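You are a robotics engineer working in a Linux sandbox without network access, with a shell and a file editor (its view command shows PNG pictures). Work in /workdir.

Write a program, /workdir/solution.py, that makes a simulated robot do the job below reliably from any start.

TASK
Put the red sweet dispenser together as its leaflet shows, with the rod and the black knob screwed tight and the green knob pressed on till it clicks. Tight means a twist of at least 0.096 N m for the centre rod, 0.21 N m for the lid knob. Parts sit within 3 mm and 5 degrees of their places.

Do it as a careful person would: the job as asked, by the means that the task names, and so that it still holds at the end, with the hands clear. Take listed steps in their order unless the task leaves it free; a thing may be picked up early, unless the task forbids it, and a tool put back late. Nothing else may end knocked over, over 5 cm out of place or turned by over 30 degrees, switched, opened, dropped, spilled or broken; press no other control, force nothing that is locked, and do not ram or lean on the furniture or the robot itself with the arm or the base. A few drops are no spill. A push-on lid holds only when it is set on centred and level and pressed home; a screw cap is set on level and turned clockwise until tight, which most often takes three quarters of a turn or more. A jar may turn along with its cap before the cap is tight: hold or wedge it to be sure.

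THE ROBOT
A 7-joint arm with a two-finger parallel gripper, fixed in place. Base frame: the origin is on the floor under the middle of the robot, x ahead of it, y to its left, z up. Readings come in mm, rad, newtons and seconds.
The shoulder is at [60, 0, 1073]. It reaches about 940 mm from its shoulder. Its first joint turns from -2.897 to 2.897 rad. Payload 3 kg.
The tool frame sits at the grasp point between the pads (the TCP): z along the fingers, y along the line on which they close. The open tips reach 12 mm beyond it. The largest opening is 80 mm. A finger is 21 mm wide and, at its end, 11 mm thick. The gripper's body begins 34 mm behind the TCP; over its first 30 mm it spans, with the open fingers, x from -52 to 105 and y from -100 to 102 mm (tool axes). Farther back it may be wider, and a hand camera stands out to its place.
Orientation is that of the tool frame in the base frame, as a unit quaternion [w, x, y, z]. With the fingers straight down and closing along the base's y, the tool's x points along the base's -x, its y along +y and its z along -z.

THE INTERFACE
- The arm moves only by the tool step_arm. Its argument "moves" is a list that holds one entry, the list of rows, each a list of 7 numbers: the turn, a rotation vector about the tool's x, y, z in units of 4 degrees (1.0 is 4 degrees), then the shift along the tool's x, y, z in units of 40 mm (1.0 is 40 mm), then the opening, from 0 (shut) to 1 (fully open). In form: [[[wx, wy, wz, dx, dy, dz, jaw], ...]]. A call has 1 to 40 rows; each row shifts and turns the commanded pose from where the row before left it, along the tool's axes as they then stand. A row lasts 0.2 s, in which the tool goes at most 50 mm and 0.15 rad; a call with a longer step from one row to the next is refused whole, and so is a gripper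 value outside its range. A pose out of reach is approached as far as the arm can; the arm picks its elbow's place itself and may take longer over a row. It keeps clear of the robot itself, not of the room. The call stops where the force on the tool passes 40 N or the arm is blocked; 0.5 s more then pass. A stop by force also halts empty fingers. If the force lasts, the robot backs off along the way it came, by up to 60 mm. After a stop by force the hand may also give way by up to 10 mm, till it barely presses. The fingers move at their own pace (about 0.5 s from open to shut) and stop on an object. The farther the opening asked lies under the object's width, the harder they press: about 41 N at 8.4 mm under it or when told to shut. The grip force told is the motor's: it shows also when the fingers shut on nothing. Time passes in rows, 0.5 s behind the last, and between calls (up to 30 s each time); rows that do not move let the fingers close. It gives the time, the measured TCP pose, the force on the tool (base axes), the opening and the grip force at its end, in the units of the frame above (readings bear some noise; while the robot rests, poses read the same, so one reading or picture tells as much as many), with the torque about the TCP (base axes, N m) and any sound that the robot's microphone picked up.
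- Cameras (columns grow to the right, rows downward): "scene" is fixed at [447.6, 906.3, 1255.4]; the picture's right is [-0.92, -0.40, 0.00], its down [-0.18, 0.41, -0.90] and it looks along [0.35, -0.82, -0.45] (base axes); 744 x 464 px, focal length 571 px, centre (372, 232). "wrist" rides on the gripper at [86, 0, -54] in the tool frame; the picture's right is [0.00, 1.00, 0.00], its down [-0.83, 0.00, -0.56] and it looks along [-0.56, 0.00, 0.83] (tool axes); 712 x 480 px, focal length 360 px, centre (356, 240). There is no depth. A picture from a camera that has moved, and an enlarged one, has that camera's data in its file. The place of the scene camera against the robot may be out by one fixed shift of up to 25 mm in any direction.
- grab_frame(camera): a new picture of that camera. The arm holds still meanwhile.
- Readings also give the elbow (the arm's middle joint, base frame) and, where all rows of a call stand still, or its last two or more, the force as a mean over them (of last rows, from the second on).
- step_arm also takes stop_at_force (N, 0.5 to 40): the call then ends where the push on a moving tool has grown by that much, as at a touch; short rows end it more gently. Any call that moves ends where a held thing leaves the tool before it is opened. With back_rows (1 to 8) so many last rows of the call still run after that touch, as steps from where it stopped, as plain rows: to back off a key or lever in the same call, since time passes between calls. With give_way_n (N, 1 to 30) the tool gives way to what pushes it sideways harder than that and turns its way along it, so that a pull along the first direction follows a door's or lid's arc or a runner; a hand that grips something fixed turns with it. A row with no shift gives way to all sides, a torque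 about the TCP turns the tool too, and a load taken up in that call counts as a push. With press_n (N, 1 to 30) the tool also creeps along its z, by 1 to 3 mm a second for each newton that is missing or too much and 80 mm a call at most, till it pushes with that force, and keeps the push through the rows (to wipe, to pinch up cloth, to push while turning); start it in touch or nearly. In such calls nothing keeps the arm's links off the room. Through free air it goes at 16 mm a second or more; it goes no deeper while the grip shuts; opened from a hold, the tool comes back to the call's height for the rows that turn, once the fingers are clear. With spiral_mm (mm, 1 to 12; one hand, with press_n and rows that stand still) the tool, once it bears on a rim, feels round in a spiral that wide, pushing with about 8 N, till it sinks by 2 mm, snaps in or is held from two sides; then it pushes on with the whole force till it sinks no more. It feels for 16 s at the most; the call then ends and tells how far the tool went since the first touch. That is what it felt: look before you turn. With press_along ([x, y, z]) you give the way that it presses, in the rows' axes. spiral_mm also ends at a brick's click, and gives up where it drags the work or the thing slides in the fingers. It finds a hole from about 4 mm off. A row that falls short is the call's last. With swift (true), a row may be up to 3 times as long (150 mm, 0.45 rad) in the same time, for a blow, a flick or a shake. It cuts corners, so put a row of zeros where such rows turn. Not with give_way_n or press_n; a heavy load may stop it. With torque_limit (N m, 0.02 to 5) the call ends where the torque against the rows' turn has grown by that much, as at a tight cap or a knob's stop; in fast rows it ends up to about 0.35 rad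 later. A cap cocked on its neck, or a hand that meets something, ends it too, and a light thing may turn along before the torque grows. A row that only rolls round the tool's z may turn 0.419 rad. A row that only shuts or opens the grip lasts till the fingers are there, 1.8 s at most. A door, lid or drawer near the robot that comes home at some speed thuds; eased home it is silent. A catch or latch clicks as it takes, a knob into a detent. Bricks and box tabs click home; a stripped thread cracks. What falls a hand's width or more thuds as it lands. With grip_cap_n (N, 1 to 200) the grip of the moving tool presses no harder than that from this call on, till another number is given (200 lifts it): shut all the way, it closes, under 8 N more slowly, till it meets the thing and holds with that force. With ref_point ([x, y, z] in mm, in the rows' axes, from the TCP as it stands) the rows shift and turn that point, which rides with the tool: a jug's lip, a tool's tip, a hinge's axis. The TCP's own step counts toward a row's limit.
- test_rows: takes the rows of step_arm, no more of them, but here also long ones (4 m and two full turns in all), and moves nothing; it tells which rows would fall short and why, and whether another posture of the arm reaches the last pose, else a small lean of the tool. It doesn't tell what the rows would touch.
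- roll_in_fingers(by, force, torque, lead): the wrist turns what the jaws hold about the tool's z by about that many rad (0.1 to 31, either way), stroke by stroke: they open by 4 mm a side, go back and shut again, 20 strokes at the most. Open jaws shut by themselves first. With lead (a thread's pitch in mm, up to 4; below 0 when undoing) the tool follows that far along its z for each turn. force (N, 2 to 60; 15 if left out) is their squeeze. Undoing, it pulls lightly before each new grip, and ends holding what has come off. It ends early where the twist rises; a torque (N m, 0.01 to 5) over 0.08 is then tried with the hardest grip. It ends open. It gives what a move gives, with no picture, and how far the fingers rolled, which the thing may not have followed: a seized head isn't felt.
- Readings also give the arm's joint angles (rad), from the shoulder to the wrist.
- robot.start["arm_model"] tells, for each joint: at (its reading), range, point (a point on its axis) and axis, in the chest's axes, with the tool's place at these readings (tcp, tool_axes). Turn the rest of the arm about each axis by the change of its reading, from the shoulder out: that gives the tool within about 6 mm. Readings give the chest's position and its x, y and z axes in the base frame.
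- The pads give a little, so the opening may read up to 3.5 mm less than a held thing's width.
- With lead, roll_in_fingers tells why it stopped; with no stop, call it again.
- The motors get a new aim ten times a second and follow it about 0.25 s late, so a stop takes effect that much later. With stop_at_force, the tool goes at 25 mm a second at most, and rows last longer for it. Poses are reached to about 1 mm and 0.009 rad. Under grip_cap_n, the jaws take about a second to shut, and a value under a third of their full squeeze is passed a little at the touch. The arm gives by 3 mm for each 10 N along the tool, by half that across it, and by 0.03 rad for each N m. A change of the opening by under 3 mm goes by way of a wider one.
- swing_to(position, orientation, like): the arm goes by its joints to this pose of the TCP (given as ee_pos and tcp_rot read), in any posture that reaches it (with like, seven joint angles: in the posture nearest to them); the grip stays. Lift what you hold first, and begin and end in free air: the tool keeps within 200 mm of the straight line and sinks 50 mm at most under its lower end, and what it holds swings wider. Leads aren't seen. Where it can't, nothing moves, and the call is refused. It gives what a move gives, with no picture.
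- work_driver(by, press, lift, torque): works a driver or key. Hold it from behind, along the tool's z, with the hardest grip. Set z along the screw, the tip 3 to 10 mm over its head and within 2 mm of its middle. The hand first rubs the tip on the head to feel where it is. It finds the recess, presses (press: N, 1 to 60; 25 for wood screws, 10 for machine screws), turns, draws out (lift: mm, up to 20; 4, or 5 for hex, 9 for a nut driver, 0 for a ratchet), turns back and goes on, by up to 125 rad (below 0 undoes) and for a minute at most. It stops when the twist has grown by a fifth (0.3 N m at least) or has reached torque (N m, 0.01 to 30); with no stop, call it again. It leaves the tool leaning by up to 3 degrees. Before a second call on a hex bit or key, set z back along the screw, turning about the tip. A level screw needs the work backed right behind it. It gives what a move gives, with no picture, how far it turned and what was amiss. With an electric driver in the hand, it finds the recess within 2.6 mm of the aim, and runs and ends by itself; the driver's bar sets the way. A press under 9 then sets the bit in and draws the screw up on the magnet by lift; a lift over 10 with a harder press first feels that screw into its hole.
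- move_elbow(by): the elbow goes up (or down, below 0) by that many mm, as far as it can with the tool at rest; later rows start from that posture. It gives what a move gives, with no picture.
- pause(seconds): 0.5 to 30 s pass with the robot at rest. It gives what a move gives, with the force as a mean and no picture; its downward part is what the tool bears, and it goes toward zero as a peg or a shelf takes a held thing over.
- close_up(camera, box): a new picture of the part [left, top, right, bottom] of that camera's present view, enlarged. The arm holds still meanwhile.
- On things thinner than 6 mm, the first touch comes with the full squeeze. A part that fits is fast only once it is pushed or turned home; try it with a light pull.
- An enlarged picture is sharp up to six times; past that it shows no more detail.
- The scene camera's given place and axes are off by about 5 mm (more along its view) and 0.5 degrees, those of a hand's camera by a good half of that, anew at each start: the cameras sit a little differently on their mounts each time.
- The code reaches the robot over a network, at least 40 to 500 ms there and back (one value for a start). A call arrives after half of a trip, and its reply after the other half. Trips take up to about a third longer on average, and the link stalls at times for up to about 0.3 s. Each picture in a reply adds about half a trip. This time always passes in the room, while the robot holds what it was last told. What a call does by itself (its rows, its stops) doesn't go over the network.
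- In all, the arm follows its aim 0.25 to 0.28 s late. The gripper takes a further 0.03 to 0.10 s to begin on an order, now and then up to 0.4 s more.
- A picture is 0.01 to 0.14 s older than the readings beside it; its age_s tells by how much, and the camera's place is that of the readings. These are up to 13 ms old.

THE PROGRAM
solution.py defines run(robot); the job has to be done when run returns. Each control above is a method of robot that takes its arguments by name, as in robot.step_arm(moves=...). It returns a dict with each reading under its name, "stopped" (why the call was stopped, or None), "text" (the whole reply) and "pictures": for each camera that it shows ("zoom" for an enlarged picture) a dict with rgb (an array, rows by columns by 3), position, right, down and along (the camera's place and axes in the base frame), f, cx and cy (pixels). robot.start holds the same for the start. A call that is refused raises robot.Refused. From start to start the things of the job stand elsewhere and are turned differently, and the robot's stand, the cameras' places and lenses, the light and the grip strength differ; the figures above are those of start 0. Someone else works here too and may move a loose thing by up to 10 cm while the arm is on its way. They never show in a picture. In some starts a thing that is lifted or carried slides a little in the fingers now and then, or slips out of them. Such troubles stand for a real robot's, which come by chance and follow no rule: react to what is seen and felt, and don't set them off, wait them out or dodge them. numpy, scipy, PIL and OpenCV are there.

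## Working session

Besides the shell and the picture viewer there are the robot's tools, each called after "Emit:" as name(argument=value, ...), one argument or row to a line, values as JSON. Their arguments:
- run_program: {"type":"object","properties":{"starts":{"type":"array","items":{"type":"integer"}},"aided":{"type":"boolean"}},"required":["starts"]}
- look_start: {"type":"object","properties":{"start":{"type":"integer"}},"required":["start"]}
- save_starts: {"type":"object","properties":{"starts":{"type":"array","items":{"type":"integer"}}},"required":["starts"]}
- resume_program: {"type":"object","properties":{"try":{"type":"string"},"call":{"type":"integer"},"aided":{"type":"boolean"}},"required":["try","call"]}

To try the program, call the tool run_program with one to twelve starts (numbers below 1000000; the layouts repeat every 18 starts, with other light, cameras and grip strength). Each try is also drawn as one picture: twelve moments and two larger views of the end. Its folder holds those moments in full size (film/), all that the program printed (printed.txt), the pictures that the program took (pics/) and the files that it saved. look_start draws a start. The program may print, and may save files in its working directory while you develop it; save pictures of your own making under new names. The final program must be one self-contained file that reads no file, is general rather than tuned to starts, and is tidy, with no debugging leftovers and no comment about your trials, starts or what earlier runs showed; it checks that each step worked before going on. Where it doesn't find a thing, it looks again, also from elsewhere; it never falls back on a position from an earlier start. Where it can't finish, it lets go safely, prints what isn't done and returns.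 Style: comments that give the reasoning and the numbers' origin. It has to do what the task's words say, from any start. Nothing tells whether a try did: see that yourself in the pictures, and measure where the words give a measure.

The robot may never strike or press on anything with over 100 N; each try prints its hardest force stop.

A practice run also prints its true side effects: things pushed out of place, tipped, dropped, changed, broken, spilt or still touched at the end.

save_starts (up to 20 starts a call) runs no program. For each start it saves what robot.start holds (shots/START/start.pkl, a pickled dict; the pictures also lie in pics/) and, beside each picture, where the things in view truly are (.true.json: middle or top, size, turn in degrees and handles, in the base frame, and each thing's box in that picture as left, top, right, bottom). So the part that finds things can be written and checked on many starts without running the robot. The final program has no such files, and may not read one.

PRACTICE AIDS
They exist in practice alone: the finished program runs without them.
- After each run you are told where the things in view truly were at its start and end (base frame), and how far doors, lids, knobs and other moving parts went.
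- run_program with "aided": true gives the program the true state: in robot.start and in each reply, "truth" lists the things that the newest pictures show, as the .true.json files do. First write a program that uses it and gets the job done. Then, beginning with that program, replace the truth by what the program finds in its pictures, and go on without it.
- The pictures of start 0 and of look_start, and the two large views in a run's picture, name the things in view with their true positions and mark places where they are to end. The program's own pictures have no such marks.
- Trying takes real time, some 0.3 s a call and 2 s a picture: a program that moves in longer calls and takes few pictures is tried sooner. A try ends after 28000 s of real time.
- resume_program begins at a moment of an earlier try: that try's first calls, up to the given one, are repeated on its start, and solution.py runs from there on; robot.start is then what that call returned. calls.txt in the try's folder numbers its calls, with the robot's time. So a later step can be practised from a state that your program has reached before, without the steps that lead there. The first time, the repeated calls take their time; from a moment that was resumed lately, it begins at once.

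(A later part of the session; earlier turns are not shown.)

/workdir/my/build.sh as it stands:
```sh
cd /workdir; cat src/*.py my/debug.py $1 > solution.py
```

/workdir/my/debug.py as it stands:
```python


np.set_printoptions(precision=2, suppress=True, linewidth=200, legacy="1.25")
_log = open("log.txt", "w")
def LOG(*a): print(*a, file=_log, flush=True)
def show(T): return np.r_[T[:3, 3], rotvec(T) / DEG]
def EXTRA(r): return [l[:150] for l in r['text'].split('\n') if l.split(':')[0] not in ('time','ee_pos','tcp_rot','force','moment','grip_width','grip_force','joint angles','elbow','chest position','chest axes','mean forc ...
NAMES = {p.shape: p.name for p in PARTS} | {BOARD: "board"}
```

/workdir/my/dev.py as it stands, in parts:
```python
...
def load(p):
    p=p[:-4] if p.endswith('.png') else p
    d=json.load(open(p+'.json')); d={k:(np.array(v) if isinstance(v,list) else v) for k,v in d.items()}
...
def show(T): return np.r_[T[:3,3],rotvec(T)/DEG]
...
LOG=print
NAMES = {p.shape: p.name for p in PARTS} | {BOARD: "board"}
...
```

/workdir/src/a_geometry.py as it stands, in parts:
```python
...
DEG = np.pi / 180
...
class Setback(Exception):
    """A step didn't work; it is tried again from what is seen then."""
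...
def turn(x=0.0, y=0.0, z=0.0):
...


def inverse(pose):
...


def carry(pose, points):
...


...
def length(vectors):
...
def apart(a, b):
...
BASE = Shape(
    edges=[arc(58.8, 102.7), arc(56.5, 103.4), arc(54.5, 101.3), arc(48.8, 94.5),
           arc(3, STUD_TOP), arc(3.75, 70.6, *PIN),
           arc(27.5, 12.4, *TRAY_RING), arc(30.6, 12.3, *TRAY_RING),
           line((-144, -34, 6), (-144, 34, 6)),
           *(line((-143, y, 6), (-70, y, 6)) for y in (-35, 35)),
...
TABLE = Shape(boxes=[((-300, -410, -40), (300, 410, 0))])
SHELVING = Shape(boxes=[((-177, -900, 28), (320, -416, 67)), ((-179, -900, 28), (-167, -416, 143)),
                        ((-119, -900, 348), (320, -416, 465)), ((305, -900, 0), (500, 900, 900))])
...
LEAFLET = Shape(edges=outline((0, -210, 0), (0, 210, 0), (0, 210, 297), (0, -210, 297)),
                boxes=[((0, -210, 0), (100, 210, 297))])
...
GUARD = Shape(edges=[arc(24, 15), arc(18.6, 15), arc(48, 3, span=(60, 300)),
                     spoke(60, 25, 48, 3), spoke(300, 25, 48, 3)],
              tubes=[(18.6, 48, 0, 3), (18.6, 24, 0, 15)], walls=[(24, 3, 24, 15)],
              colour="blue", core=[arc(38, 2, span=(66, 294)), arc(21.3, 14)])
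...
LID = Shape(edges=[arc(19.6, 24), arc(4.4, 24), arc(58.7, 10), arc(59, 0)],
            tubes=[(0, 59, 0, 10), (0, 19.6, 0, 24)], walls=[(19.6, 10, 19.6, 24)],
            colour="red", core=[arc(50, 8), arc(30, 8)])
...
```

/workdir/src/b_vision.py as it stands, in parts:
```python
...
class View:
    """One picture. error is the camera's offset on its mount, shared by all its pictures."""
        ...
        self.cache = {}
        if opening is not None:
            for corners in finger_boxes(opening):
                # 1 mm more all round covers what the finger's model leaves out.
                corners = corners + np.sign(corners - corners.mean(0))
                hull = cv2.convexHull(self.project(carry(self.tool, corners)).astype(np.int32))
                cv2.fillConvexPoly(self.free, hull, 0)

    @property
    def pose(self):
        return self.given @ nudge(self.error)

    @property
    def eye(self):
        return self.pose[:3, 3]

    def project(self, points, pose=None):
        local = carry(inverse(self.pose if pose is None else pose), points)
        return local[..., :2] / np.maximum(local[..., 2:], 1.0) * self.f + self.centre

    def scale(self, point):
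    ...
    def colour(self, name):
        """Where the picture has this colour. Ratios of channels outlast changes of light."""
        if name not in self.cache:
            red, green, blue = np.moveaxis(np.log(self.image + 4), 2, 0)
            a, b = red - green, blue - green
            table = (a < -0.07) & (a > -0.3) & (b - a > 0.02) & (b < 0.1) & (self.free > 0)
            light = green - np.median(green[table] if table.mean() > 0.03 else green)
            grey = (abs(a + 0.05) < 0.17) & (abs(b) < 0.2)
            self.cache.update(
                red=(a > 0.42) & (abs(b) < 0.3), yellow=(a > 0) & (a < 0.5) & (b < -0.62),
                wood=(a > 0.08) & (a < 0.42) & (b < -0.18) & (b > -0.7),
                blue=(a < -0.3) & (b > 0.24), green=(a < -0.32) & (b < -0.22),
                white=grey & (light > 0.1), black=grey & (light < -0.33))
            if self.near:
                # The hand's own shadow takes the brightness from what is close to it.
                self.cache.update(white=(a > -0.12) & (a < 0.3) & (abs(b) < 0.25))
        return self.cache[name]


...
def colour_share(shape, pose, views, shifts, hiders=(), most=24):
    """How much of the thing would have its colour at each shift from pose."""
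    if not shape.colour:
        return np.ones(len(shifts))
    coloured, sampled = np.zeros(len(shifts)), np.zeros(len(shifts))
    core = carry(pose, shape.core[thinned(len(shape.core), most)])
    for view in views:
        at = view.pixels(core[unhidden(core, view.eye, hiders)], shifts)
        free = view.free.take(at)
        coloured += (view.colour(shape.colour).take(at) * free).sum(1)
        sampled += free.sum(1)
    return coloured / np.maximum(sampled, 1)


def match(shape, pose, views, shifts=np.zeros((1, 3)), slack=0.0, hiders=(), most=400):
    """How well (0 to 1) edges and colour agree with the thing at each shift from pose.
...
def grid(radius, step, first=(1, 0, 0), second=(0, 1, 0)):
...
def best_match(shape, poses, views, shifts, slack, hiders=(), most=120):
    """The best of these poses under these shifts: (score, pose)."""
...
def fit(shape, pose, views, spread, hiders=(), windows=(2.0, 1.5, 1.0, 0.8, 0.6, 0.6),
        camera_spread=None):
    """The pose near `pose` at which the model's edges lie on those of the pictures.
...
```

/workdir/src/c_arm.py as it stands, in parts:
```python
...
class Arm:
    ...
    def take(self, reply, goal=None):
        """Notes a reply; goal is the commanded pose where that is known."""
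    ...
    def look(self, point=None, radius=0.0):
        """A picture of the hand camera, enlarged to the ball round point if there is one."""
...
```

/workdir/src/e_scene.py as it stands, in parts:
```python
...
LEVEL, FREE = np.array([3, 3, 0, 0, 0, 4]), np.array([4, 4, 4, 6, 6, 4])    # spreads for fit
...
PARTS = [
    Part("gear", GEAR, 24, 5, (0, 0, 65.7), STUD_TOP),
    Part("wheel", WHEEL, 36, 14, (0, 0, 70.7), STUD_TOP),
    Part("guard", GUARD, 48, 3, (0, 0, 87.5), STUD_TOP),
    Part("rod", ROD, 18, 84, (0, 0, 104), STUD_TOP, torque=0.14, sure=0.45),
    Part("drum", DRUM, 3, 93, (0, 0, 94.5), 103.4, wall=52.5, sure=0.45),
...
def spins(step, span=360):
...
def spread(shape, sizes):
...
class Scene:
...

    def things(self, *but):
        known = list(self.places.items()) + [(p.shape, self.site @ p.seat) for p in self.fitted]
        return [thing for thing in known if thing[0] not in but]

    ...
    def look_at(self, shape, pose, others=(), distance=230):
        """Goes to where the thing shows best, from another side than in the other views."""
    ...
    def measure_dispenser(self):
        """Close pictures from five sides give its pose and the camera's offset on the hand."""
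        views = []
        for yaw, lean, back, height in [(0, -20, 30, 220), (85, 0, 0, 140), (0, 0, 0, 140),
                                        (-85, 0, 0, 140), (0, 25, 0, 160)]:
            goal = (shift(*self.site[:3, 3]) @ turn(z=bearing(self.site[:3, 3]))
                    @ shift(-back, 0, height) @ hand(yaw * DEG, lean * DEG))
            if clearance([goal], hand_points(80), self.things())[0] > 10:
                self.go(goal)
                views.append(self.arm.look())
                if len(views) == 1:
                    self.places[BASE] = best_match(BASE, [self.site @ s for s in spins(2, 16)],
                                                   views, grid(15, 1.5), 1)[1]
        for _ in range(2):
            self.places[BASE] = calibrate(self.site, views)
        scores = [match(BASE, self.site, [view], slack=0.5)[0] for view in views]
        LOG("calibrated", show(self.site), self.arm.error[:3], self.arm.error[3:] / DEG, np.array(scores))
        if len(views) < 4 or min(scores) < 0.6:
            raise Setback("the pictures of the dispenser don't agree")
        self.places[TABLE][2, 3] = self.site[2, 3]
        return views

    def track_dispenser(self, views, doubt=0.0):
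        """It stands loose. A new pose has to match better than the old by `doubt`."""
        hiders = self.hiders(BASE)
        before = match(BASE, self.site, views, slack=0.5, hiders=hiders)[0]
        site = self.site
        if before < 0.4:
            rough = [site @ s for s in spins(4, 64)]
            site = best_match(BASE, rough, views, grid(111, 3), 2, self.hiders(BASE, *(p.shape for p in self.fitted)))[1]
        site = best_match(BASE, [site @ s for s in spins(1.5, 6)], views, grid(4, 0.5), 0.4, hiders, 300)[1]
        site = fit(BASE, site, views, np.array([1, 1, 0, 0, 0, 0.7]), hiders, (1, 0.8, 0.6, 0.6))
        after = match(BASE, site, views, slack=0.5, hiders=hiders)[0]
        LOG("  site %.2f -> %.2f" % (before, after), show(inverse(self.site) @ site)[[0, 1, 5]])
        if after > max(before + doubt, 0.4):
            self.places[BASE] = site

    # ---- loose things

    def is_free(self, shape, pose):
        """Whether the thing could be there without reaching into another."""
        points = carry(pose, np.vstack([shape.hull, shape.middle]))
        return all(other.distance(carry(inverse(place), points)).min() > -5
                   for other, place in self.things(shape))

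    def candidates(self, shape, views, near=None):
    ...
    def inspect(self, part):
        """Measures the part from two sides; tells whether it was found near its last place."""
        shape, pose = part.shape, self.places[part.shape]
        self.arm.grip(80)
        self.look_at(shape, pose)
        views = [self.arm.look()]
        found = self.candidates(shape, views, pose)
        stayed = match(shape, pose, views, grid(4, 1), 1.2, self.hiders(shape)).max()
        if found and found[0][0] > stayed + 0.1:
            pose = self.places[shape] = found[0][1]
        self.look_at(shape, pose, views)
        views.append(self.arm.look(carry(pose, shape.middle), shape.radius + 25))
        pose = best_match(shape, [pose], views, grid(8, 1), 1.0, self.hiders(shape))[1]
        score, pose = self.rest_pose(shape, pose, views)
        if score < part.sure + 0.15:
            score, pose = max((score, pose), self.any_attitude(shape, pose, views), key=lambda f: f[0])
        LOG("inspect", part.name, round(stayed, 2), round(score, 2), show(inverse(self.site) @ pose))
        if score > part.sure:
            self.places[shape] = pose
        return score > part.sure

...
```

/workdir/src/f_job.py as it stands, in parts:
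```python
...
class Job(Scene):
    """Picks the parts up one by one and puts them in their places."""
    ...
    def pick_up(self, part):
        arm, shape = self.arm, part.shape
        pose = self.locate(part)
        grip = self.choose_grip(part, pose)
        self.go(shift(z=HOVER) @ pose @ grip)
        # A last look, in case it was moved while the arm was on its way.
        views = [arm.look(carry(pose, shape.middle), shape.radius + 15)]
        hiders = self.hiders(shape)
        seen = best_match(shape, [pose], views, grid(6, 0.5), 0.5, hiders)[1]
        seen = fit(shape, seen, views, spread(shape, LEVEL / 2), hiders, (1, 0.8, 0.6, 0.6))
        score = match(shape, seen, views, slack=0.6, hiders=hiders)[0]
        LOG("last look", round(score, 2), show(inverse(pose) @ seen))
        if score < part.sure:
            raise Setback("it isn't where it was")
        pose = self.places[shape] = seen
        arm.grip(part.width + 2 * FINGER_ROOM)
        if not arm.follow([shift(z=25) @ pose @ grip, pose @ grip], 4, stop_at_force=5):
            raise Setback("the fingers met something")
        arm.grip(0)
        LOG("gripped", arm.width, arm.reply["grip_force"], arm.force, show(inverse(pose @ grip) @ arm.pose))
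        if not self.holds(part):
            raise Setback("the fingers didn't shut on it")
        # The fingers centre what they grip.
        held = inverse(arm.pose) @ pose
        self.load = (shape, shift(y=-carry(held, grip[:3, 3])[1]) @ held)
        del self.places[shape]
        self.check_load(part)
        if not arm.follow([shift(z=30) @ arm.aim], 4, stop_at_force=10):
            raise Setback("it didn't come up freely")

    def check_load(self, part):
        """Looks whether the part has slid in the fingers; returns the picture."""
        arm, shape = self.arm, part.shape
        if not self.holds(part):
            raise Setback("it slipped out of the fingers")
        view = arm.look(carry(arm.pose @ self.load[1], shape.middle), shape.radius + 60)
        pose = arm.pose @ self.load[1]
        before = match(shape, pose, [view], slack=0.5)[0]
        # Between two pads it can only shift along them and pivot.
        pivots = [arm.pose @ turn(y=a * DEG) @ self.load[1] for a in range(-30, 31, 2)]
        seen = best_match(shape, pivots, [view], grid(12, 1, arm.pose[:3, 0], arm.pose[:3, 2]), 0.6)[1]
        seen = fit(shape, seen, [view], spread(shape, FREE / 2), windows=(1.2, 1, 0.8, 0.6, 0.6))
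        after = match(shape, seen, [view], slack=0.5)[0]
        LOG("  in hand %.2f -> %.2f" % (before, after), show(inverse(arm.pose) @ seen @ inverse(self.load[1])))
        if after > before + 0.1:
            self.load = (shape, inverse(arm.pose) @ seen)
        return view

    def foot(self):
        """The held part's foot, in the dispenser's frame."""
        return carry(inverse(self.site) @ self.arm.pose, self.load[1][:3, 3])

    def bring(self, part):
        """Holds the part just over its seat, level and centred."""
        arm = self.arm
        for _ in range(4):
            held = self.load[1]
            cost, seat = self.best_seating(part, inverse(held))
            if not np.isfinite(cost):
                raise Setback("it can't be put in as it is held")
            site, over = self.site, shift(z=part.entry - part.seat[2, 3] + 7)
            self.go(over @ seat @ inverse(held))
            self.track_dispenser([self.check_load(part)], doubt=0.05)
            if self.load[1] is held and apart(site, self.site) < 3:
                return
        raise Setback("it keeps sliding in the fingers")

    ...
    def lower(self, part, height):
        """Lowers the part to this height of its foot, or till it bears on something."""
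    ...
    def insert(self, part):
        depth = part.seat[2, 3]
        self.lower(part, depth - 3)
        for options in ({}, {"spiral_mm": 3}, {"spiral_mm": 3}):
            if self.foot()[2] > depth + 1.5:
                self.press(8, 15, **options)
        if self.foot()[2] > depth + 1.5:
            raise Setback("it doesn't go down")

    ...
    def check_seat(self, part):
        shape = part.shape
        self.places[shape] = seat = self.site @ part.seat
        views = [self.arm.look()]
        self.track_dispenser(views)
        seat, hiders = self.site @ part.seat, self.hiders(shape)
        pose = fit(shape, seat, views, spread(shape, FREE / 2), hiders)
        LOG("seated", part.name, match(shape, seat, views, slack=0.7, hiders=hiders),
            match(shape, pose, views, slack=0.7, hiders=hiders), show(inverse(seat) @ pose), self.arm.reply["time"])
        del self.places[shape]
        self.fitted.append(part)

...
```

```bash
cd /workdir; python3 - <<'E'
s=open('src/b_vision.py').read()
s=s.replace('''black=grey & (light < -0.33))
            if self.near:
                # The hand's own shadow takes the brightness from what is close to it.
                self.cache.update(white=(a > -0.12) & (a < 0.3) & (abs(b) < 0.25))''','''black=grey & (light < -0.33), grey=grey)''')
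s=s.replace('''        coloured += (view.colour(shape.colour).take(at) * free).sum(1)''','''        shaded = shape.colour == "white" and apart(view.pose, pose) < 200     # by the hand
        coloured += (view.colour("grey" if shaded else shape.colour).take(at) * free).sum(1)''')
open('src/b_vision.py','w').write(s)

s=open('src/e_scene.py').read()
old=s[s.index('    def track_dispenser('):s.index('    # ---- loose things')]
new='''    def track_dispenser(self, views):
        """The match and pose of the dispenser, which stands loose and may have been pushed."""
        def refined(site):
            hiders = [(p.shape, site @ p.seat) for p in self.fitted] + self.hiders(*self.assembly)
            site = fit(BASE, site, views, np.array([2, 2, 0, 0, 0, 1]), hiders)
            return match(BASE, site, views, slack=0.5, hiders=hiders)[0], site

        best = first = refined(self.site)
        for reach, step, turns in [(8, 1, spins(4, 16)), (111, 3, spins(4, 64))]:
            if best[0] < 0.6:
                rough = best_match(BASE, [self.site @ s for s in turns], views, grid(reach, step),
                                   0.7 * step, self.hiders(*self.assembly), 200)[1]
                other = refined(refined(rough)[1])
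                best = other if other[0] > best[0] + 0.1 else best
        LOG("  site %.2f %.2f" % (first[0], best[0]), show(inverse(self.site) @ best[1])[[0, 1, 5]])
        return best

'''
s=s.replace(old,new)
s=s.replace('''    def things(self, *but):''','''    @property
    def assembly(self):
        return [BASE] + [part.shape for part in self.fitted]

    def things(self, *but):''')
s=s.replace('''        LOG("inspect", part.name''','''        SNAP(self, "inspect", part, views, pose)
        LOG("inspect", part.name''')
s=s.replace('''        if len(views) < 4 or min''','''        SNAP(self, "calibrated", None, views, self.site)
        if len(views) < 4 or min''')
open('src/e_scene.py','w').write(s)

s=open('src/f_job.py').read()
old=s[s.index('        pose = arm.pose @ self.load[1]\n        before = match'):s.index('    def foot(self)')]
new='''        pose = arm.pose @ self.load[1]
        SNAP(self, "load", part, [view], pose)
        near = fit(shape, pose, [view], spread(shape, FREE / 4), windows=(1.2, 1, 0.8, 0.6, 0.6))
        before = match(shape, near, [view], slack=0.5)[0]
        # Between two pads it can only shift along them and pivot.
        pivots = [arm.pose @ turn(y=a * DEG) @ self.load[1] for a in range(-30, 31, 2)]
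        seen = best_match(shape, pivots, [view], grid(12, 1, arm.pose[:3, 0], arm.pose[:3, 2]), 0.6)[1]
        seen = fit(shape, seen, [view], spread(shape, FREE / 2), windows=(1.2, 1, 0.8, 0.6, 0.6))
        after = match(shape, seen, [view], slack=0.5)[0]
        LOG("  in hand %.2f %.2f -> %.2f" % (match(shape, pose, [view], slack=0.5)[0], before, after), *(show(inverse(arm.pose) @ p @ inverse(self.load[1])) for p in (near, seen)), TRUE(part, pose, arm.pose))
        if after > before + 0.15:
            self.load = (shape, inverse(arm.pose) @ seen)
        return view

'''
s=s.replace(old,new)
s=s.replace('''            self.track_dispenser([self.check_load(part)], doubt=0.05)
''','''            score, seen = self.track_dispenser([self.check_load(part)])
            if score > 0.6 and apart(site, seen) > 3:
                self.places[BASE] = seen
''')
s=s.replace('''        LOG("last look", round(score, 2), show(inverse(pose) @ seen))''','''        SNAP(self, "last look", part, views, seen)
        LOG("last look", round(score, 2), show(inverse(pose) @ seen), TRUE(part, seen))''')
s=s.replace('''        self.track_dispenser(views)
''','''        score, site = self.track_dispenser(views)
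        if score > 0.5:
            self.places[BASE] = site
        SNAP(self, "seated", part, views, self.site @ part.seat)
''')
s=s.replace('''        del self.places[shape]
        self.fitted.append(part)''','''        del self.places[shape]
        self.fitted.append(part)
        self.look_at(shape, seat, views)
        views.append(self.arm.look(carry(seat, shape.middle), 120))
        self.track_dispenser(views[1:])
        self.track_dispenser(views)
        SNAP(self, "seated2", part, views, seat)
        pose = fit(shape, seat, views, spread(shape, FREE), self.hiders(shape), (4, 3, 2, 1.5, 1, .8, .6))
        LOG("seated2", match(shape, pose, views, slack=0.7, hiders=self.hiders(shape)), show(inverse(self.site) @ pose), TRUE(part, seat))''')
s=s.replace('''        self.lower(part, depth - 3)
''','''        self.lower(part, depth - 3 - 6 * (part.shape is LID))
''')
s=s.replace('''        if self.foot()[2] > depth + 1.5:
            raise Setback("it doesn't go down")''','''        if self.foot()[2] > depth + 1.5 + 5 * (part.shape is LID):
            raise Setback("it doesn't go down")''')
open('src/f_job.py','w').write(s)
E
cat >> my/debug.py <<'E'
import pickle as _pickle
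_snaps = open("snaps.pkl", "wb")
_truth = {}
_TN = {'gear': 'drive gear', 'wheel': 'portion wheel', 'guard': 'guard plate', 'drum': 'dispenser drum', 'lid': 'dispenser lid', 'cup': 'catch cup', 'rod': 'centre rod', 'black knob': 'lid knob', 'green knob': 'turning knob'}
_View_init = View.__init__
def _init(self, picture, error, opening=None):
    _View_init(self, picture, error, opening)
    self.key = (np.array(picture["position"]), picture["f"], picture["cx"], opening)
View.__init__ = _init
class _Spy:
    def __init__(self, robot): self._r = robot; self.start = robot.start; self.Refused = robot.Refused; self.n = 0
    def __getattr__(self, name):
        def call(**k):
            r = getattr(self._r, name)(**k); self.n += 1
            if r.get("pictures") and r.get("truth"):
                _truth.clear(); t = r["truth"]; t = t.get("things", t) if isinstance(t, dict) else t
                _truth.update({x["name"]: x for x in t if isinstance(x, dict) and "name" in x})
            if any(w in r["text"].lower() for w in ("sound", "heard", "thud", "click", "crack")) or (r.get("stopped") and "changed by as much" not in r["stopped"]):
                LOG("    [%d %s]" % (self.n, name), r.get("stopped"), EXTRA(r))
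            return r
        return call
def TRUE(part, pose, axes=np.eye(4)):
    t = _truth.get(_TN[part.name])
    if not t: return "-"
    mid = carry(pose, part.shape.middle + (-12 * (part.shape is GUARD), 0, 0))
    return "true", (axes[:3, :3].T @ (np.array(t["centre"]) - mid)).round(1), t.get("size")
def SNAP(job, tag, part, views, pose):
    _pickle.dump(dict(tag=tag, part=part and part.name, views=[v.key for v in views], pose=pose, error=job.arm.error.copy(), tool=job.arm.pose,
        places={NAMES.get(s, "base" if s is BASE else "table" if s is TABLE else "leaflet" if s is LEAFLET else "shelving"): p for s, p in job.places.items()},
        fitted=[p.name for p in job.fitted], load=job.load and job.load[1], truth=dict(_truth), call=job.arm.robot.n), _snaps); _snaps.flush()
_run = run
def run(robot):
    _run(_Spy(robot))
E
cat >> my/dev.py <<'E'
import pickle
SNAP=lambda *a:None; TRUE=lambda *a:''
SHAPES={v:k for k,v in NAMES.items()}|{'base':BASE,'table':TABLE,'leaflet':LEAFLET,'shelving':SHELVING}
PART={p.name:p for p in PARTS}
def snaps(d,tag=None,part=None):
    out=[]; f=open(d+'/snaps.pkl','rb'); J=None
    while True:
        try: s=pickle.load(f)
        except Exception: break
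        s['dir']=d
        if (tag is None or s['tag']==tag) and (part is None or s['part']==part): out.append(s)
    return out
_J={}
def views_of(s):
    d=s['dir']
    if d not in _J: _J[d]=[(f[:-5],json.load(open(f))) for f in sorted(glob.glob(d+'/pics/*.json')) if 'true' not in f and 'scene' not in f]
    out=[]
    for pos,f,cx,op in s['views']:
        n=min(_J[d],key=lambda j:length(np.array(j[1]['position'])-pos)+abs(j[1]['f']-f)+abs(j[1]['cx']-cx))[0]
        v=View(load(n),s['error'].copy() if not out else out[0].error,op); v.name=n; out.append(v)
    return out
def job_of(s):
    class A: pass
    a=A(); a.pose=a.aim=s['tool']; a.error=s['error']; J=Job(a)
    J.places={SHAPES[k]:v for k,v in s['places'].items()}; J.fitted=[PART[n] for n in s['fitted']]
    J.load=None if s['load'] is None else (PART[s['part']].shape,s['load']); return J
E
head -c 700 shots/1/pics/000_wrist.true.json; sh my/build.sh; python3 -c "import solution"; rm -f log.txt snaps.pkl
```

```text
{"time_s": 0.0, "things": [{"name": "drive gear", "centre": [592.0, -215.0, 750.0], "size": [76.0, 76.0, 20.0], "yaw": 85.0, "tilt": 0, "foot_top_z": [740.0, 760.0], "box": [191, 200, 262, 259]}, {"name": "portion wheel", "centre": [565.0, 394.0, 753.0], "size": [90.0, 90.0, 26.0], "yaw": -167.0, "tilt": 0, "foot_top_z": [740.0, 766.0]}, {"name": "guard plate", "centre": [489.0, 240.0, 747.0], "size": [95.0, 72.0, 15.0], "yaw": 118.0, "tilt": 0, "foot_top_z": [740.0, 755.0], "box": [626, 103, 712, 178]}, {"name": "dispenser drum", "centre": [834.0, 360.0, 795.0], "size": [108.0, 108.0, 110.0], "yaw": -113.0, "tilt": 0, "foot_top_z": [740.0, 850.0], "box": [606, 344, 712, 464]}, {"name": "dis
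```

Emit:
run_program(
  starts=[1,2,3,4,8,9,14,15],
  aided=true,
)

```text
start 1: the program ran to its end; ended at 1105 s after 318 calls; force stops 0; side effects: none; picture: runs/013_start1/film.png
truly, at the start (base frame, mm): drive gear middle [592.0, -215.0, 750.0], turned 85.0 degrees; portion wheel middle [565.0, 394.0, 753.0], turned -167.0 degrees; guard plate middle [489.0, 240.0, 747.0], turned 118.0 degrees; dispenser drum middle [834.0, 360.0, 795.0], turned -113.0 degrees; dispenser lid middle [653.0, 223.0, 752.0], turned -124.0 degrees; catch cup middle [474.0, -155.0, 757.0], turned 50.0 degrees; centre rod middle [712.0, -238.0, 816.0], turned -77.0 degrees; lid knob middle [706.0, -330.0, 750.0], turned 166.0 degrees; turning knob middle [646.0, -322.0, 752.0], turned -113.0 degrees; dispenser base middle [594.0, 31.0, 795.0], turned -90.0 degrees; peg board middle [699.0, -182.0, 754.0], turned -77.0 degrees
truly, at the end (base frame, mm): portion wheel middle [632.0, 55.0, 824.0], turned 164.0 degrees; guard plate middle [620.0, 56.0, 835.0], turned -90.0 degrees; dispenser drum middle [632.0, 56.0, 891.0], turned -142.0 degrees; dispenser lid middle [632.0, 56.0, 952.0], turned -154.0 degrees; catch cup middle [474.0, -155.0, 757.0], turned 50.0 degrees; centre rod middle [633.0, 56.0, 908.0], turned 35.0 degrees; lid knob middle [635.0, 104.0, 965.0], turned 172.0 degrees; turning knob middle [633.0, -39.0, 812.0], turned 58.0 degrees; peg board middle [699.0, -182.0, 754.0], turned -77.0 degrees; dispenser leaflet middle [888.0, 28.0, 873.0], turned -89.0 degrees; dispenser base middle [594.0, 31.0, 795.0], turned -90.0 degrees

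start 2: the program ran to its end; ended at 545 s after 142 calls; force stops 0; side effects: di jar is still touched; picture: runs/013_start2/film.png
truly, at the start (base frame, mm): drive gear middle [484.0, 304.0, 750.0], turned -84.0 degrees; portion wheel middle [133.0, 743.0, 753.0], turned -146.0 degrees; guard plate middle [174.0, 586.0, 747.0], turned -124.0 degrees; dispenser drum middle [243.0, 834.0, 795.0], turned 122.0 degrees; dispenser lid middle [312.0, 690.0, 752.0], turned -37.0 degrees; catch cup middle [589.0, 243.0, 757.0], turned -117.0 degrees; centre rod middle [660.0, 298.0, 816.0], turned -46.0 degrees; lid knob middle [665.0, 399.0, 750.0], turned 4.0 degrees; turning knob middle [562.0, 489.0, 752.0], turned -146.0 degrees
truly, at the end (base frame, mm): drive gear middle [372.0, 520.0, 816.0], turned -54.0 degrees; portion wheel middle [373.0, 520.0, 824.0], turned -165.0 degrees; guard plate middle [363.0, 512.0, 835.0], turned -45.0 degrees; dispenser drum middle [374.0, 528.0, 899.0], turned 138.0 degrees; dispenser lid middle [312.0, 690.0, 752.0], turned -37.0 degrees; catch cup middle [589.0, 243.0, 757.0], turned -117.0 degrees; centre rod middle [372.0, 521.0, 908.0], turned 97.0 degrees; lid knob middle [665.0, 399.0, 750.0], turned 4.0 degrees; turning knob middle [562.0, 489.0, 752.0], turned -146.0 degrees; dispenser base middle [362.0, 476.0, 795.0], turned -45.0 degrees; dispenser leaflet middle [563.0, 708.0, 873.0], turned -44.0 degrees; peg board middle [620.0, 339.0, 754.0], turned -46.0 degrees

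start 3: the program ran to its end; ended at 518 s after 138 calls; force stops 0; side effects: di jar is still touched; di rod is still touched; picture: runs/013_start3/film.png
truly, at the start (base frame, mm): drive gear middle [314.0, -445.0, 750.0], turned 68.0 degrees; portion wheel middle [625.0, -34.0, 753.0], turned 7.0 degrees; guard plate middle [540.0, -131.0, 747.0], turned 138.0 degrees; dispenser drum middle [834.0, -241.0, 795.0], turned -126.0 degrees; dispenser lid middle [641.0, -220.0, 752.0], turned -46.0 degrees; catch cup middle [217.0, -506.0, 757.0], turned 70.0 degrees; centre rod middle [396.0, -644.0, 816.0], turned -134.0 degrees; lid knob middle [304.0, -575.0, 750.0], turned -160.0 degrees; turning knob middle [325.0, -703.0, 752.0], turned -88.0 degrees; dispenser base middle [477.0, -363.0, 795.0], turned -135.0 degrees
truly, at the end (base frame, mm): drive gear middle [521.0, -373.0, 816.0], turned 53.0 degrees; portion wheel middle [522.0, -373.0, 824.0], turned -28.0 degrees; guard plate middle [514.0, -364.0, 835.0], turned -135.0 degrees; dispenser drum middle [518.0, -372.0, 898.0], turned -129.0 degrees; dispenser lid middle [641.0, -220.0, 752.0], turned -46.0 degrees; catch cup middle [217.0, -506.0, 757.0], turned 70.0 degrees; centre rod middle [521.0, -373.0, 908.0], turned -13.0 degrees; lid knob middle [304.0, -575.0, 750.0], turned -160.0 degrees; turning knob middle [325.0, -703.0, 752.0], turned -88.0 degrees; dispenser base middle [477.0, -362.0, 795.0], turned -135.0 degrees; peg board middle [437.0, -602.0, 754.0], turned -134.0 degrees; dispenser leaflet middle [707.0, -549.0, 873.0], turned -136.0 degrees

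start 4: the program ran to its end; ended at 896 s after 251 calls; force stops 0; side effects: di cup is still touched; picture: runs/013_start4/film.png
truly, at the start (base frame, mm): drive gear middle [626.0, 84.0, 750.0], turned 20.0 degrees; portion wheel middle [280.0, 399.0, 753.0], turned 20.0 degrees; guard plate middle [387.0, 285.0, 747.0], turned -132.0 degrees; dispenser drum middle [373.0, 528.0, 795.0], turned -85.0 degrees; dispenser lid middle [477.0, 399.0, 752.0], turned 137.0 degrees; catch cup middle [705.0, -64.0, 757.0], turned -91.0 degrees; centre rod middle [781.0, 114.0, 816.0], turned -48.0 degrees; lid knob middle [537.0, 47.0, 750.0], turned 122.0 degrees; turning knob middle [867.0, 31.0, 752.0], turned -17.0 degrees; dispenser base middle [504.0, 194.0, 795.0], turned -45.0 degrees
truly, at the end (base frame, mm): portion wheel middle [514.0, 240.0, 824.0], turned -15.0 degrees; guard plate middle [506.0, 232.0, 835.0], turned -45.0 degrees; dispenser drum middle [514.0, 239.0, 891.0], turned -108.0 degrees; dispenser lid middle [514.0, 240.0, 952.0], turned 102.0 degrees; catch cup middle [705.0, -64.0, 787.0], turned -90.0 degrees; centre rod middle [514.0, 240.0, 908.0], turned 63.0 degrees; lid knob middle [496.0, 288.0, 965.0], turned 21.0 degrees; turning knob middle [581.0, 174.0, 812.0], turned 166.0 degrees; peg board middle [741.0, 157.0, 754.0], turned -48.0 degrees; dispenser base middle [504.0, 195.0, 795.0], turned -45.0 degrees

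start 8: the program ran to its end; ended at 143 s after 57 calls; force stops 0; side effects: none; picture: runs/013_start8/film.png
truly, at the start (base frame, mm): drive gear middle [429.0, 242.0, 750.0], turned 55.0 degrees; portion wheel middle [113.0, 646.0, 753.0], turned 58.0 degrees; guard plate middle [198.0, 495.0, 747.0], turned 170.0 degrees; dispenser drum middle [260.0, 767.0, 795.0], turned -161.0 degrees; dispenser lid middle [306.0, 604.0, 752.0], turned -45.0 degrees; catch cup middle [489.0, 159.0, 757.0], turned -64.0 degrees; centre rod middle [593.0, 253.0, 816.0], turned -45.0 degrees; lid knob middle [619.0, 361.0, 750.0], turned 10.0 degrees; turning knob middle [701.0, 336.0, 752.0], turned 45.0 degrees; dispenser base middle [363.0, 407.0, 795.0], turned -45.0 degrees
truly, at the end (base frame, mm): drive gear middle [374.0, 452.0, 816.0], turned 30.0 degrees; portion wheel middle [113.0, 646.0, 753.0], turned 58.0 degrees; guard plate middle [198.0, 495.0, 747.0], turned 170.0 degrees; dispenser drum middle [260.0, 767.0, 795.0], turned -161.0 degrees; dispenser lid middle [306.0, 604.0, 752.0], turned -45.0 degrees; catch cup middle [489.0, 159.0, 757.0], turned -64.0 degrees; centre rod middle [593.0, 253.0, 816.0], turned -45.0 degrees; lid knob middle [619.0, 361.0, 750.0], turned 10.0 degrees; turning knob middle [701.0, 336.0, 752.0], turned 45.0 degrees; dispenser base middle [363.0, 407.0, 795.0], turned -45.0 degrees; dispenser leaflet middle [578.0, 616.0, 873.0], turned -43.0 degrees; peg board middle [552.0, 294.0, 754.0], turned -45.0 degrees

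start 9: the program ran to its end; ended at 453 s after 167 calls; force stops 0; side effects: none; picture: runs/013_start9/film.png
truly, at the start (base frame, mm): drive gear middle [535.0, -133.0, 750.0], turned 11.0 degrees; portion wheel middle [463.0, 399.0, 753.0], turned -38.0 degrees; guard plate middle [452.0, 246.0, 747.0], turned -82.0 degrees; dispenser drum middle [762.0, 428.0, 795.0], turned 81.0 degrees; dispenser lid middle [656.0, 283.0, 752.0], turned -93.0 degrees; catch cup middle [433.0, -96.0, 757.0], turned -123.0 degrees; centre rod middle [633.0, -213.0, 816.0], turned -90.0 degrees; lid knob middle [552.0, -231.0, 750.0], turned 24.0 degrees; turning knob middle [706.0, -166.0, 752.0], turned 64.0 degrees; peg board middle [633.0, -155.0, 754.0], turned -90.0 degrees
truly, at the end (base frame, mm): drive gear middle [583.0, 105.0, 816.0], turned 44.0 degrees; portion wheel middle [583.0, 105.0, 824.0], turned -68.0 degrees; guard plate middle [572.0, 105.0, 835.0], turned -90.0 degrees; dispenser drum middle [762.0, 428.0, 795.0], turned 81.0 degrees; dispenser lid middle [656.0, 283.0, 752.0], turned -93.0 degrees; catch cup middle [433.0, -96.0, 757.0], turned -123.0 degrees; centre rod middle [494.0, -68.0, 804.0], turned -4.0 degrees; lid knob middle [552.0, -231.0, 750.0], turned 24.0 degrees; turning knob middle [706.0, -166.0, 752.0], turned 64.0 degrees; dispenser leaflet middle [851.0, 94.0, 873.0], turned -89.0 degrees; dispenser base middle [544.0, 81.0, 795.0], turned -90.0 degrees

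start 14: the program ran to its end; ended at 451 s after 134 calls; force stops 0; side effects: di jar is still touched; picture: runs/013_start14/film.png
truly, at the start (base frame, mm): drive gear middle [600.0, -141.0, 750.0], turned 33.0 degrees; portion wheel middle [571.0, 358.0, 753.0], turned -177.0 degrees; guard plate middle [609.0, 202.0, 747.0], turned 60.0 degrees; dispenser drum middle [808.0, 353.0, 795.0], turned 101.0 degrees; dispenser lid middle [763.0, 200.0, 752.0], turned -86.0 degrees; catch cup middle [649.0, -246.0, 757.0], turned -103.0 degrees; centre rod middle [743.0, -288.0, 816.0], turned -85.0 degrees; lid knob middle [793.0, 77.0, 750.0], turned 47.0 degrees; turning knob middle [824.0, -230.0, 752.0], turned 71.0 degrees
truly, at the end (base frame, mm): guard plate middle [671.0, 55.0, 835.0], turned -90.0 degrees; dispenser drum middle [807.0, 354.0, 824.0], turned 101.0 degrees; dispenser lid middle [763.0, 200.0, 752.0], turned -86.0 degrees; catch cup middle [649.0, -246.0, 757.0], turned -103.0 degrees; centre rod middle [683.0, 55.0, 908.0], turned 33.0 degrees; lid knob middle [793.0, 77.0, 750.0], turned 47.0 degrees; turning knob middle [824.0, -230.0, 752.0], turned 71.0 degrees; dispenser base middle [644.0, 31.0, 795.0], turned -90.0 degrees; dispenser leaflet middle [950.0, 29.0, 873.0], turned -91.0 degrees

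start 15: the program ran to its end; ended at 235 s after 90 calls; force stops 0; side effects: di guard is still touched; picture: runs/013_start15/film.png
truly, at the start (base frame, mm): drive gear middle [405.0, 225.0, 750.0], turned 107.0 degrees; portion wheel middle [-15.0, 694.0, 753.0], turned -39.0 degrees; guard plate middle [118.0, 607.0, 747.0], turned 112.0 degrees; dispenser drum middle [88.0, 808.0, 795.0], turned 154.0 degrees; dispenser lid middle [206.0, 715.0, 752.0], turned -51.0 degrees; catch cup middle [290.0, 303.0, 757.0], turned 57.0 degrees; centre rod middle [533.0, 369.0, 816.0], turned -59.0 degrees; lid knob middle [555.0, 336.0, 756.0], turned -45.0 degrees; turning knob middle [465.0, 495.0, 764.0], turned 148.0 degrees; dispenser base middle [257.0, 513.0, 795.0], turned -45.0 degrees
truly, at the end (base frame, mm): drive gear middle [268.0, 557.0, 816.0], turned 138.0 degrees; portion wheel middle [268.0, 557.0, 824.0], turned -62.0 degrees; guard plate middle [260.0, 548.0, 838.0], turned -41.0 degrees; dispenser drum middle [88.0, 808.0, 795.0], turned 154.0 degrees; dispenser lid middle [206.0, 715.0, 752.0], turned -51.0 degrees; catch cup middle [290.0, 303.0, 757.0], turned 57.0 degrees; centre rod middle [533.0, 369.0, 816.0], turned -59.0 degrees; lid knob middle [555.0, 336.0, 756.0], turned -45.0 degrees; turning knob middle [465.0, 495.0, 764.0], turned 148.0 degrees; dispenser base middle [257.0, 512.0, 795.0], turned -45.0 degrees; dispenser leaflet middle [436.0, 753.0, 873.0], turned -42.0 degrees; peg board middle [503.0, 419.0, 754.0], turned -59.0 degrees
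```

```bash
cd /workdir; sed -i 's/  */ /g' runs/013_start*/log.txt; grep -v -e noted -e ' free' runs/013_start1/log.txt | cut -c1-230
```

```text
calibrated [633.41 54.46 740.49 0. 0. 0.05] [-2.18 0.03 -1.69] [ 0.14 -0.05 -0.2 ] [0.86 0.78 0.83 0.79 0.86]
furniture [ 86.42 -18.13 0. 0. 0. 0. ] [158.68 -28.98 4.91 -0.24 29.91 1. ]
inspect gear 0.95 0.82 [ -41.87 -270.27 0. 0. 0. -0.05]
grip 0.5800528159494702 [-22.09 573.9 758.49 2.09 0. 0. ]
last look 0.87 [-0.15 0.29 0. 0. 0. 0. ] ('true', array([ 0.4, 0.6, -0.5]), [76.0, 76.0, 20.0])
gripped 22.3 33.6 [-0.1 0.12 -0.27] [-0.03 -0.99 0.78 0.04 0.23 0.04]
 in hand 0.74 0.78 -> 0.84 [-0.11 -0.19 0.6 0.06 1.1 -0. ] [ 3.14 0.21 -1.07 0.18 -0.75 0. ] ('true', array([-0.1, 0. , 0.5]), [76.0, 76.0, 20.0])
 in hand 0.72 0.76 -> 0.77 [-0.07 -0.19 0.55 0.01 0.96 -0. ] [ 0.15 -0.18 0.61 -0.02 -0.9 -0. ] ('true', array([-0.5, 0.3, 1.1]), [76.0, 76.0, 20.0])
 site 0.76 0.76 [-0.21 0.09 0.05]
 lowered [ 0.14 0.46 101.69] [-1.3 -0.3 -0.7] True
 press 8 {} [ 0.04 0.06 66.09] [-1.15 -0.06 2.6 ] None []
 site 0.74 0.74 [-0.3 -0.05 0.02]
seated gear [0.77] [0.77] [ 0.66 0.23 -0.68 -0.13 0.19 0. ] 116.0
 site 0.84 0.84 [ 0.46 0.37 -0.06]
 site 0.77 0.77 [ 0.12 0.11 -0.14]
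seated2 [0.72] [ 1.09 0.49 64.38 0.16 0.14 -0. ] ('true', array([ 0.9, 0.6, -0.2]), [76.0, 76.0, 20.0])
inspect wheel 0.92 0.93 [-66.92 339.09 0. 0. 0. -0.06]
grip 0.0384740697696542 [ 37.88 640.8 767.49 2.12 -0. 0. ]
last look 0.92 [-0.27 -0.76 0. 0. 0. 0. ] ('true', array([-0.5, 1.3, -0.5]), [90.0, 90.0, 26.0])
gripped 35.0 33.0 [-0.03 -0.11 0.11] [-0.05 -0.66 1.36 0.36 0.01 0.01]
 in hand 0.89 0.92 -> 0.92 [-0.5 -0.07 0.83 -0. 0.12 -0. ] [-0.56 -0.05 1.15 0.22 -0.08 0. ] ('true', array([-0.3, 0.1, 0.5]), [90.0, 90.0, 26.0])
 in hand 0.87 0.89 -> 0.91 [-0.31 -0.23 0.73 -0.21 -0.34 0. ] [-0.42 -0.21 1.22 -0.04 -0.25 0. ] ('true', array([-0.2, -0. , 0.5]), [90.0, 90.0, 26.0])
 site 0.73 0.73 [0.31 0.13 0.03]
 lowered [ 0.06 -0.93 71.28] [ 0.1 -0.4 0.6] True
 site 0.79 0.79 [ 0.13 -0.13 0. ]
seated wheel [0.9] [0.95] [ 1.08 -0.77 -1.5 0.04 -0.03 -0. ] 159.3
 site 0.89 0.89 [ 0.56 0.25 -0.04]
 site 0.82 0.82 [ 0.25 0.11 -0.06]
seated2 [0.74] [ 0.89 -0.78 69.27 0. -0.17 0. ] ('true', array([-0.2, -0.3, -0.2]), [90.0, 90.0, 26.0])
inspect guard 0.96 0.95 [-154.67 179.26 0. -0. -0. -151.75]
grip 0.3229533658400859 [ 29.15 479.05 756.49 -0.83 -0. 0. ]
last look 0.97 [-0.24 0.15 0. 0. 0. -0.03] ('true', array([-0.2, 1. , -1. ]), [95.0, 72.0, 15.0])
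gripped 46.8 33.0 [ 0.02 0.12 -0.19] [ 0.08 0.4 -0.36 0.03 -0.11 -0.2 ]
 in hand 0.95 0.96 -> 0.95 [-0.15 -0.17 0.08 0.05 -0.13 -0.01] [-0.19 -0.17 0.08 0.06 -0.1 0. ] ('true', array([-0.6, 0.6, -0.6]), [95.0, 72.0, 15.0])
 in hand 0.75 0.74 -> 0.74 [-0.2 -0.29 0.01 -0.19 -0.13 -0.12] [-0.31 -0.18 0.02 -0.03 -0.74 -0.08] ('true', array([-1.2, -0.4, -0.4]), [95.0, 72.0, 15.0])
 site 0.85 0.85 [0.23 0.26 0.23]
 lowered [-0.36 0.45 87.71] [-0.8 -0.2 0.3] True
 site 0.72 0.72 [0.24 0.32 0.09]
seated guard [0.96] [0.96] [-0.74 0.27 0.12 -0.05 0.22 -0.37] 204.2
 site 0.89 0.89 [-0.01 0.03 -0.16]
 site 0.82 0.82 [-0. 0.01 -0.17]
seated2 [0.96] [-0.94 0.25 87.4 0.07 0.31 -0.39] ('true', array([-1.5, 0.4, -0.5]), [95.0, 72.0, 15.0])
inspect rod 0.91 0.76 [ 79.21 -294.36 12. 0. 0. -0.15]
grip 0.5346807077982738 [-20.13 696. 849.49 0.13 0. 0. ]
last look 0.8 [-1.71 0.86 0. 0. 0. 0. ] ('true', array([ 0.2, 0.7, -0.2]), [18.0, 18.0, 128.0])
gripped 17.2 33.1 [-0.08 -0.07 -0.01] [-0.21 0.33 -0.24 0.11 -0.02 -0.19]
 in hand 0.65 0.70 -> 0.74 [-0.73 -0.15 0.36 0.3 -0.05 0. ] [-2.01 -0.16 2.11 0.3 0.14 -0. ] ('true', array([ 0.1, 0.4, -0.4]), [18.0, 18.0, 128.0])
 in hand 0.74 0.79 -> 0.83 [-0.5 -0.19 0.19 0.13 0.03 -0. ] [ 1.52 -0.3 -7.9 -0.32 -5.73 -0.02] ('true', array([-1.2, -0.4, -0. ]), [18.0, 18.0, 128.0])
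 site 0.58 0.58 [0.09 0.01 0.34]
 lowered [ 1.11 0.26 110.55] [ 2.3 1.4 -1.6] True
 press 4 {} [ 1.32 0.08 110.55] [2.08 1.3 3.3 ] None []
 stroke 4.779999999999999 [ 0.2 0.85 109.85] [-0.7 2.4 2.2] None [-0.03, -0.03, -0.01]
 pull [ 0.23 1. 109.85] [ 0.6 -0.2 -0.3] stopped in row 9: the force on the tool changed by as much as was asked; the commanded pose now lies on the row's line, as far along as the tool got
 roll [ 0.38 0.1 203.49 -0.9 -0.13 -94.36] None ['fingers rolled: 19.024', 'strokes: 7']
 roll [ 0.78 0.7 201.49 -1.23 -0.68 -114.64] None ['fingers rolled: 12.584', 'strokes: 7']
 [115 roll_in_fingers] the twist at the wrist rose to the torque asked for ['fingers rolled: 3.91', 'strokes: 6']
 roll [ 0.78 0.4 200.89 -0.23 1.15 21.05] the twist at the wrist rose to the torque asked for ['fingers rolled: 3.91', 'strokes: 6']
 site 0.84 0.84 [-0.17 0.12 -0.06]
seated rod [0.78] [0.81] [ 0.39 0.13 -0.87 0.05 -0.09 0. ] 443.9
 site 0.91 0.91 [ 0.15 -0.26 0.09]
 site 0.89 0.89 [ 0.06 -0.11 0.13]
seated2 [0.86] [ 0.29 0.01 103.16 0.02 -0.08 -0. ] ('true', array([-0.3, 0.3, -0.2]), [18.0, 18.0, 128.0])
inspect drum 0.8 0.75 [201.84 304.52 0. 0. 0. -0.09]
grip 0.9462357171762487 [ 28.35 841.89 848.81 11.65 -15. -0. ]
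last look 0.66 [-0.34 0.02 0. 0. 0. 0. ] ('true', array([-0.3, 0.4, -0.5]), [108.0, 108.0, 110.0])
gripped 3.4 32.8 [-0.01 -0.57 0.2 ] [-0.33 0.51 0.21 0.14 -0.12 0.11]
 in hand 0.54 0.67 -> 0.73 [-0.55 0.03 0.36 -0.11 -0.1 0.03] [-1.02 0.25 1.49 0.05 -0.27 -0.01] ('true', array([-1.6, 1.6, 0.8]), [108.0, 108.0, 110.0])
 in hand 0.57 0.58 -> 0.74 [ 0.15 0.38 0.09 0.15 -0.01 -0.04] [-4.33 0.27 6.68 0.07 2.01 -0.02] ('true', array([-0.7, 1.3, 0.9]), [108.0, 108.0, 110.0])
 site 0.41 0.41 [-0.3 0.27 0.09]
 in hand 0.72 0.72 -> 0.72 [-0.1 0.15 0.08 0.07 0.07 -0.02] [-0.1 0.16 0.08 0.08 0.07 -0.02] ('true', array([ 1.5, 0.9, -4.7]), [108.0, 108.0, 110.0])
 site 0.39 0.39 [-0.07 0.01 0.21]
 lowered [ 0.84 -0.39 92.73] [-0.1 0.8 2.4] False
 site 0.30 0.30 [-0.17 0.17 0.26]
seated drum [0.82] [0.82] [ 0.61 0.2 0.06 -0.02 -0.28 0. ] 491.0
 site 0.46 0.46 [0.33 0.08 0.01]
 site 0.40 0.40 [0.23 0.14 0.04]
seated2 [0.87] [ 0.4 0.34 94.54 0. -0.16 0. ] ('true', array([-0.3, 1.3, 1. ]), [108.0, 108.0, 110.0])
inspect lid 0.97 0.96 [ 19.81 168.07 0. 0. 0. -0.09]
grip 0.041956425354764584 [ 20.6 633.34 763.49 19.4 0. 0. ]
last look 0.96 [ 0.35 -0.67 0. 0. 0. 0. ] ('true', array([-0.2, 0.8, -0.5]), [118.0, 118.0, 24.0])
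gripped 38.2 33.1 [ 0.3 -0.06 0.68] [-0.17 -1.19 -0.29 0.36 0.01 0.23]
 in hand 0.95 0.96 -> 0.96 [-0.28 -0.31 0.69 -0.29 -0.22 0. ] [-0.36 -0.26 0.79 -0.3 -0.27 0. ] ('true', array([-0.5, 0.2, 0.4]), [118.0, 118.0, 24.0])
 in hand 0.89 0.91 -> 0.92 [-0.31 -0.31 0.75 -0.38 -0.2 0. ] [-1.02 -0.25 0.87 -0.41 0.04 -0. ] ('true', array([-0.6, 0.6, 0.1]), [118.0, 118.0, 24.0])
 site 0.46 0.46 [-0.18 -0.15 0.1 ]
 lowered [ 0.29 -0.27 222.58] [ 0.2 -0.5 -0.4] True
 press 8 {} [ 0.25 -0.49 199.78] [-1.55 0.29 3.33] None []
 site 0.54 0.54 [-0.12 -0.22 0.15]
seated lid [0.91] [0.94] [ 0.48 -0.65 -1.17 0.01 -0.01 0. ] 537.9
 site 0.73 0.73 [ 0.81 0.39 -0.09]
 site 0.66 0.66 [ 0.13 0.03 -0.21]
seated2 [0.94] [ 0.81 -0.52 198.61 -0.03 -0.06 -0. ] ('true', array([ 0.8, 0.5, -0.5]), [118.0, 118.0, 24.0])
inspect black knob 0.88 0.85 [ 71.82 -385.24 0. 0. 0. -0.24]
grip 2.7291147112250105 [-27.07 726.14 756.13 -62.93 -10. 0. ]
last look 0.61 [-0.6 2.29 0. 0. 0. 0. ] ('true', array([ 0. , -1.9, -0.5]), [30.0, 30.0, 20.0])
SETBACK black knob the fingers met something 48.0
inspect black knob 0.82 0.66 [ 71.78 -385.44 0. 0. 0. -0.23]
grip 2.7384565227911493 [-27.08 726.2 756.13 -62.91 -10. 0. ]
last look 0.6 [0.1 2.16 0. 0. 0. 0. ] ('true', array([-0.7, -1.5, -0.5]), [30.0, 30.0, 20.0])
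gripped 28.7 33.1 [ 0. 0.13 -0.13] [ 0.53 0.89 0.06 0.24 0.02 -0.1 ]
 in hand 0.45 0.51 -> 0.63 [ 0.43 0.69 -0.02 0.02 -0.46 -0. ] [-5.34 -0.06 4.12 0.07 0.27 -0.01] ('true', array([-0.9, -0.3, 1. ]), [30.0, 30.0, 20.0])
 in hand 0.56 0.60 -> 0.86 [-0.79 0.17 0.08 -0.09 0.47 0.01] [-6.18 -0.03 5.13 -0.21 -2.09 0.05] ('true', array([-1.6, -0.8, 1. ]), [30.0, 30.0, 20.0])
 site 0.26 0.26 [0.13 0.6 0. ]
 in hand 0.81 0.80 -> 0.80 [-0.06 -0.05 0.04 0.24 -0.09 -0.03] [-0.16 -0.08 0.14 0.23 -0.2 -0.03] ('true', array([ 5.2, -0.2, -4.1]), [30.0, 30.0, 20.0])
 site 0.43 0.43 [0.19 0.59 0. ]
 lowered [ 0.1 -0.06 227.79] [-0.3 0.1 1.6] False
 press 4 {} [ 0.2 -0.06 227.69] [-0.45 -0.07 3.57] None []
 stroke 5.013 [ 0.45 -0.35 227.72] [-0.6 -0.9 3. ] None [-0.05, -0.02, 0.02]
 pull [ 0.42 -0.29 230.6 ] [-0.6 0.6 -0.3] None
 roll [ 0.38 0.52 238.44 0.13 0.13 -88.29] None ['fingers rolled: 15.708', 'strokes: 6']
 roll [ 0.27 0.02 237.64 -0.26 -0.39 -100.46] None ['fingers rolled: 19.024', 'strokes: 7']
 [203 roll_in_fingers] it turns too hard, or the strokes slip, at about 0.15 N m ['fingers rolled: 6.562', 'strokes: 9']
 roll [ 0.08 1.02 237.74 -0.12 0.23 33.48] it turns too hard, or the strokes slip, at about 0.15 N m ['fingers rolled: 6.562', 'strokes: 9']
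 site 0.57 0.57 [-0.13 0.75 -0. ]
seated black knob [0.] [0.] [ 0.08 -0.22 -0.15 0.08 -0.15 -0. ] 821.5
 site 0.72 0.72 [ 0.41 0.14 -0.01]
 site 0.66 0.66 [ 0.14 -0.05 -0.06]
seated2 [0.] [ 0.82 0.41 222.53 -2.04 0.59 -0. ] ('true', array([ 0.9, 48.7, -9.5]), [30.0, 30.0, 20.0])
inspect green knob 0.98 0.95 [ 10.65 -379.05 -3.78 -0.65 -0.75 -0.23]
grip 2.794723674548131 [-28.94 668.48 756.6 -51.29 -20.76 0.68]
last look 0.96 [-1.02 -1.88 -0.01 0. 0. 0. ] ('true', array([-1.1, 3.5, 3.3]), [34.0, 34.0, 24.0])
gripped 32.5 32.9 [-0.07 0.1 0.01] [-0.17 -0.07 -0.42 0.01 -0.08 0.07]
 in hand 0.60 0.64 -> 0.87 [ 0.02 -0.29 -0.68 -0.26 -0.65 0.09] [ 1.45 0.19 -2.31 0.17 1.88 -0.07] ('true', array([ 2.3, -0.6, -4.7]), [34.0, 34.0, 24.0])
 in hand 0.71 0.75 -> 0.85 [-0.28 0.07 0.28 0.27 0.11 -0.11] [-2.19 -0.11 1.46 0.32 6.02 -0.15] ('true', array([-0.6, 0.4, -2.1]), [34.0, 34.0, 24.0])
 site 0.72 0.72 [ 0.13 -0.16 0.16]
 [223 step_arm] stopped in row 16: the force on the tool changed by as much as was asked; the commanded pose now lies on the row's line, as far along as the tool got ['heard: snap']
 lowered [ -0.16 -93.23 57.86] [-1.3 1.1 -0.1] True
 press 8 {} [ -0.19 -93.1 57.85] [-2.53 1.11 7.35] None []
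 press 14 {} [ -0.09 -93.05 57.85] [-5.33 3.35 13.78] None []
 press 20 {} [ -0.05 -93.02 57.84] [-7.25 3.25 19.34] None []
 press 26 {} [ 0.02 -93.05 57.75] [-9.38 3.36 25.06] None []
 [228 step_arm] stopped in row 2: the force on the tool changed by as much as was asked; the commanded pose now lies on the row's line, as far along as the tool got ['heard: pop']
 pull [ -0.03 -93.25 57.65] [0.2 0.2 0.3] stopped in row 2: the force on the tool changed by as much as was asked; the commanded pose now lies on the row's line, as far along as the tool got
 site 0.60 0.60 [0.26 0.18 0.39]
seated green knob [0.77] [0.96] [-0.57 -0.98 -1.56 0.21 0.08 0. ] 878.7
SETBACK green knob it isn't to be seen 79.7
SETBACK green knob it isn't to be seen 79.7
```

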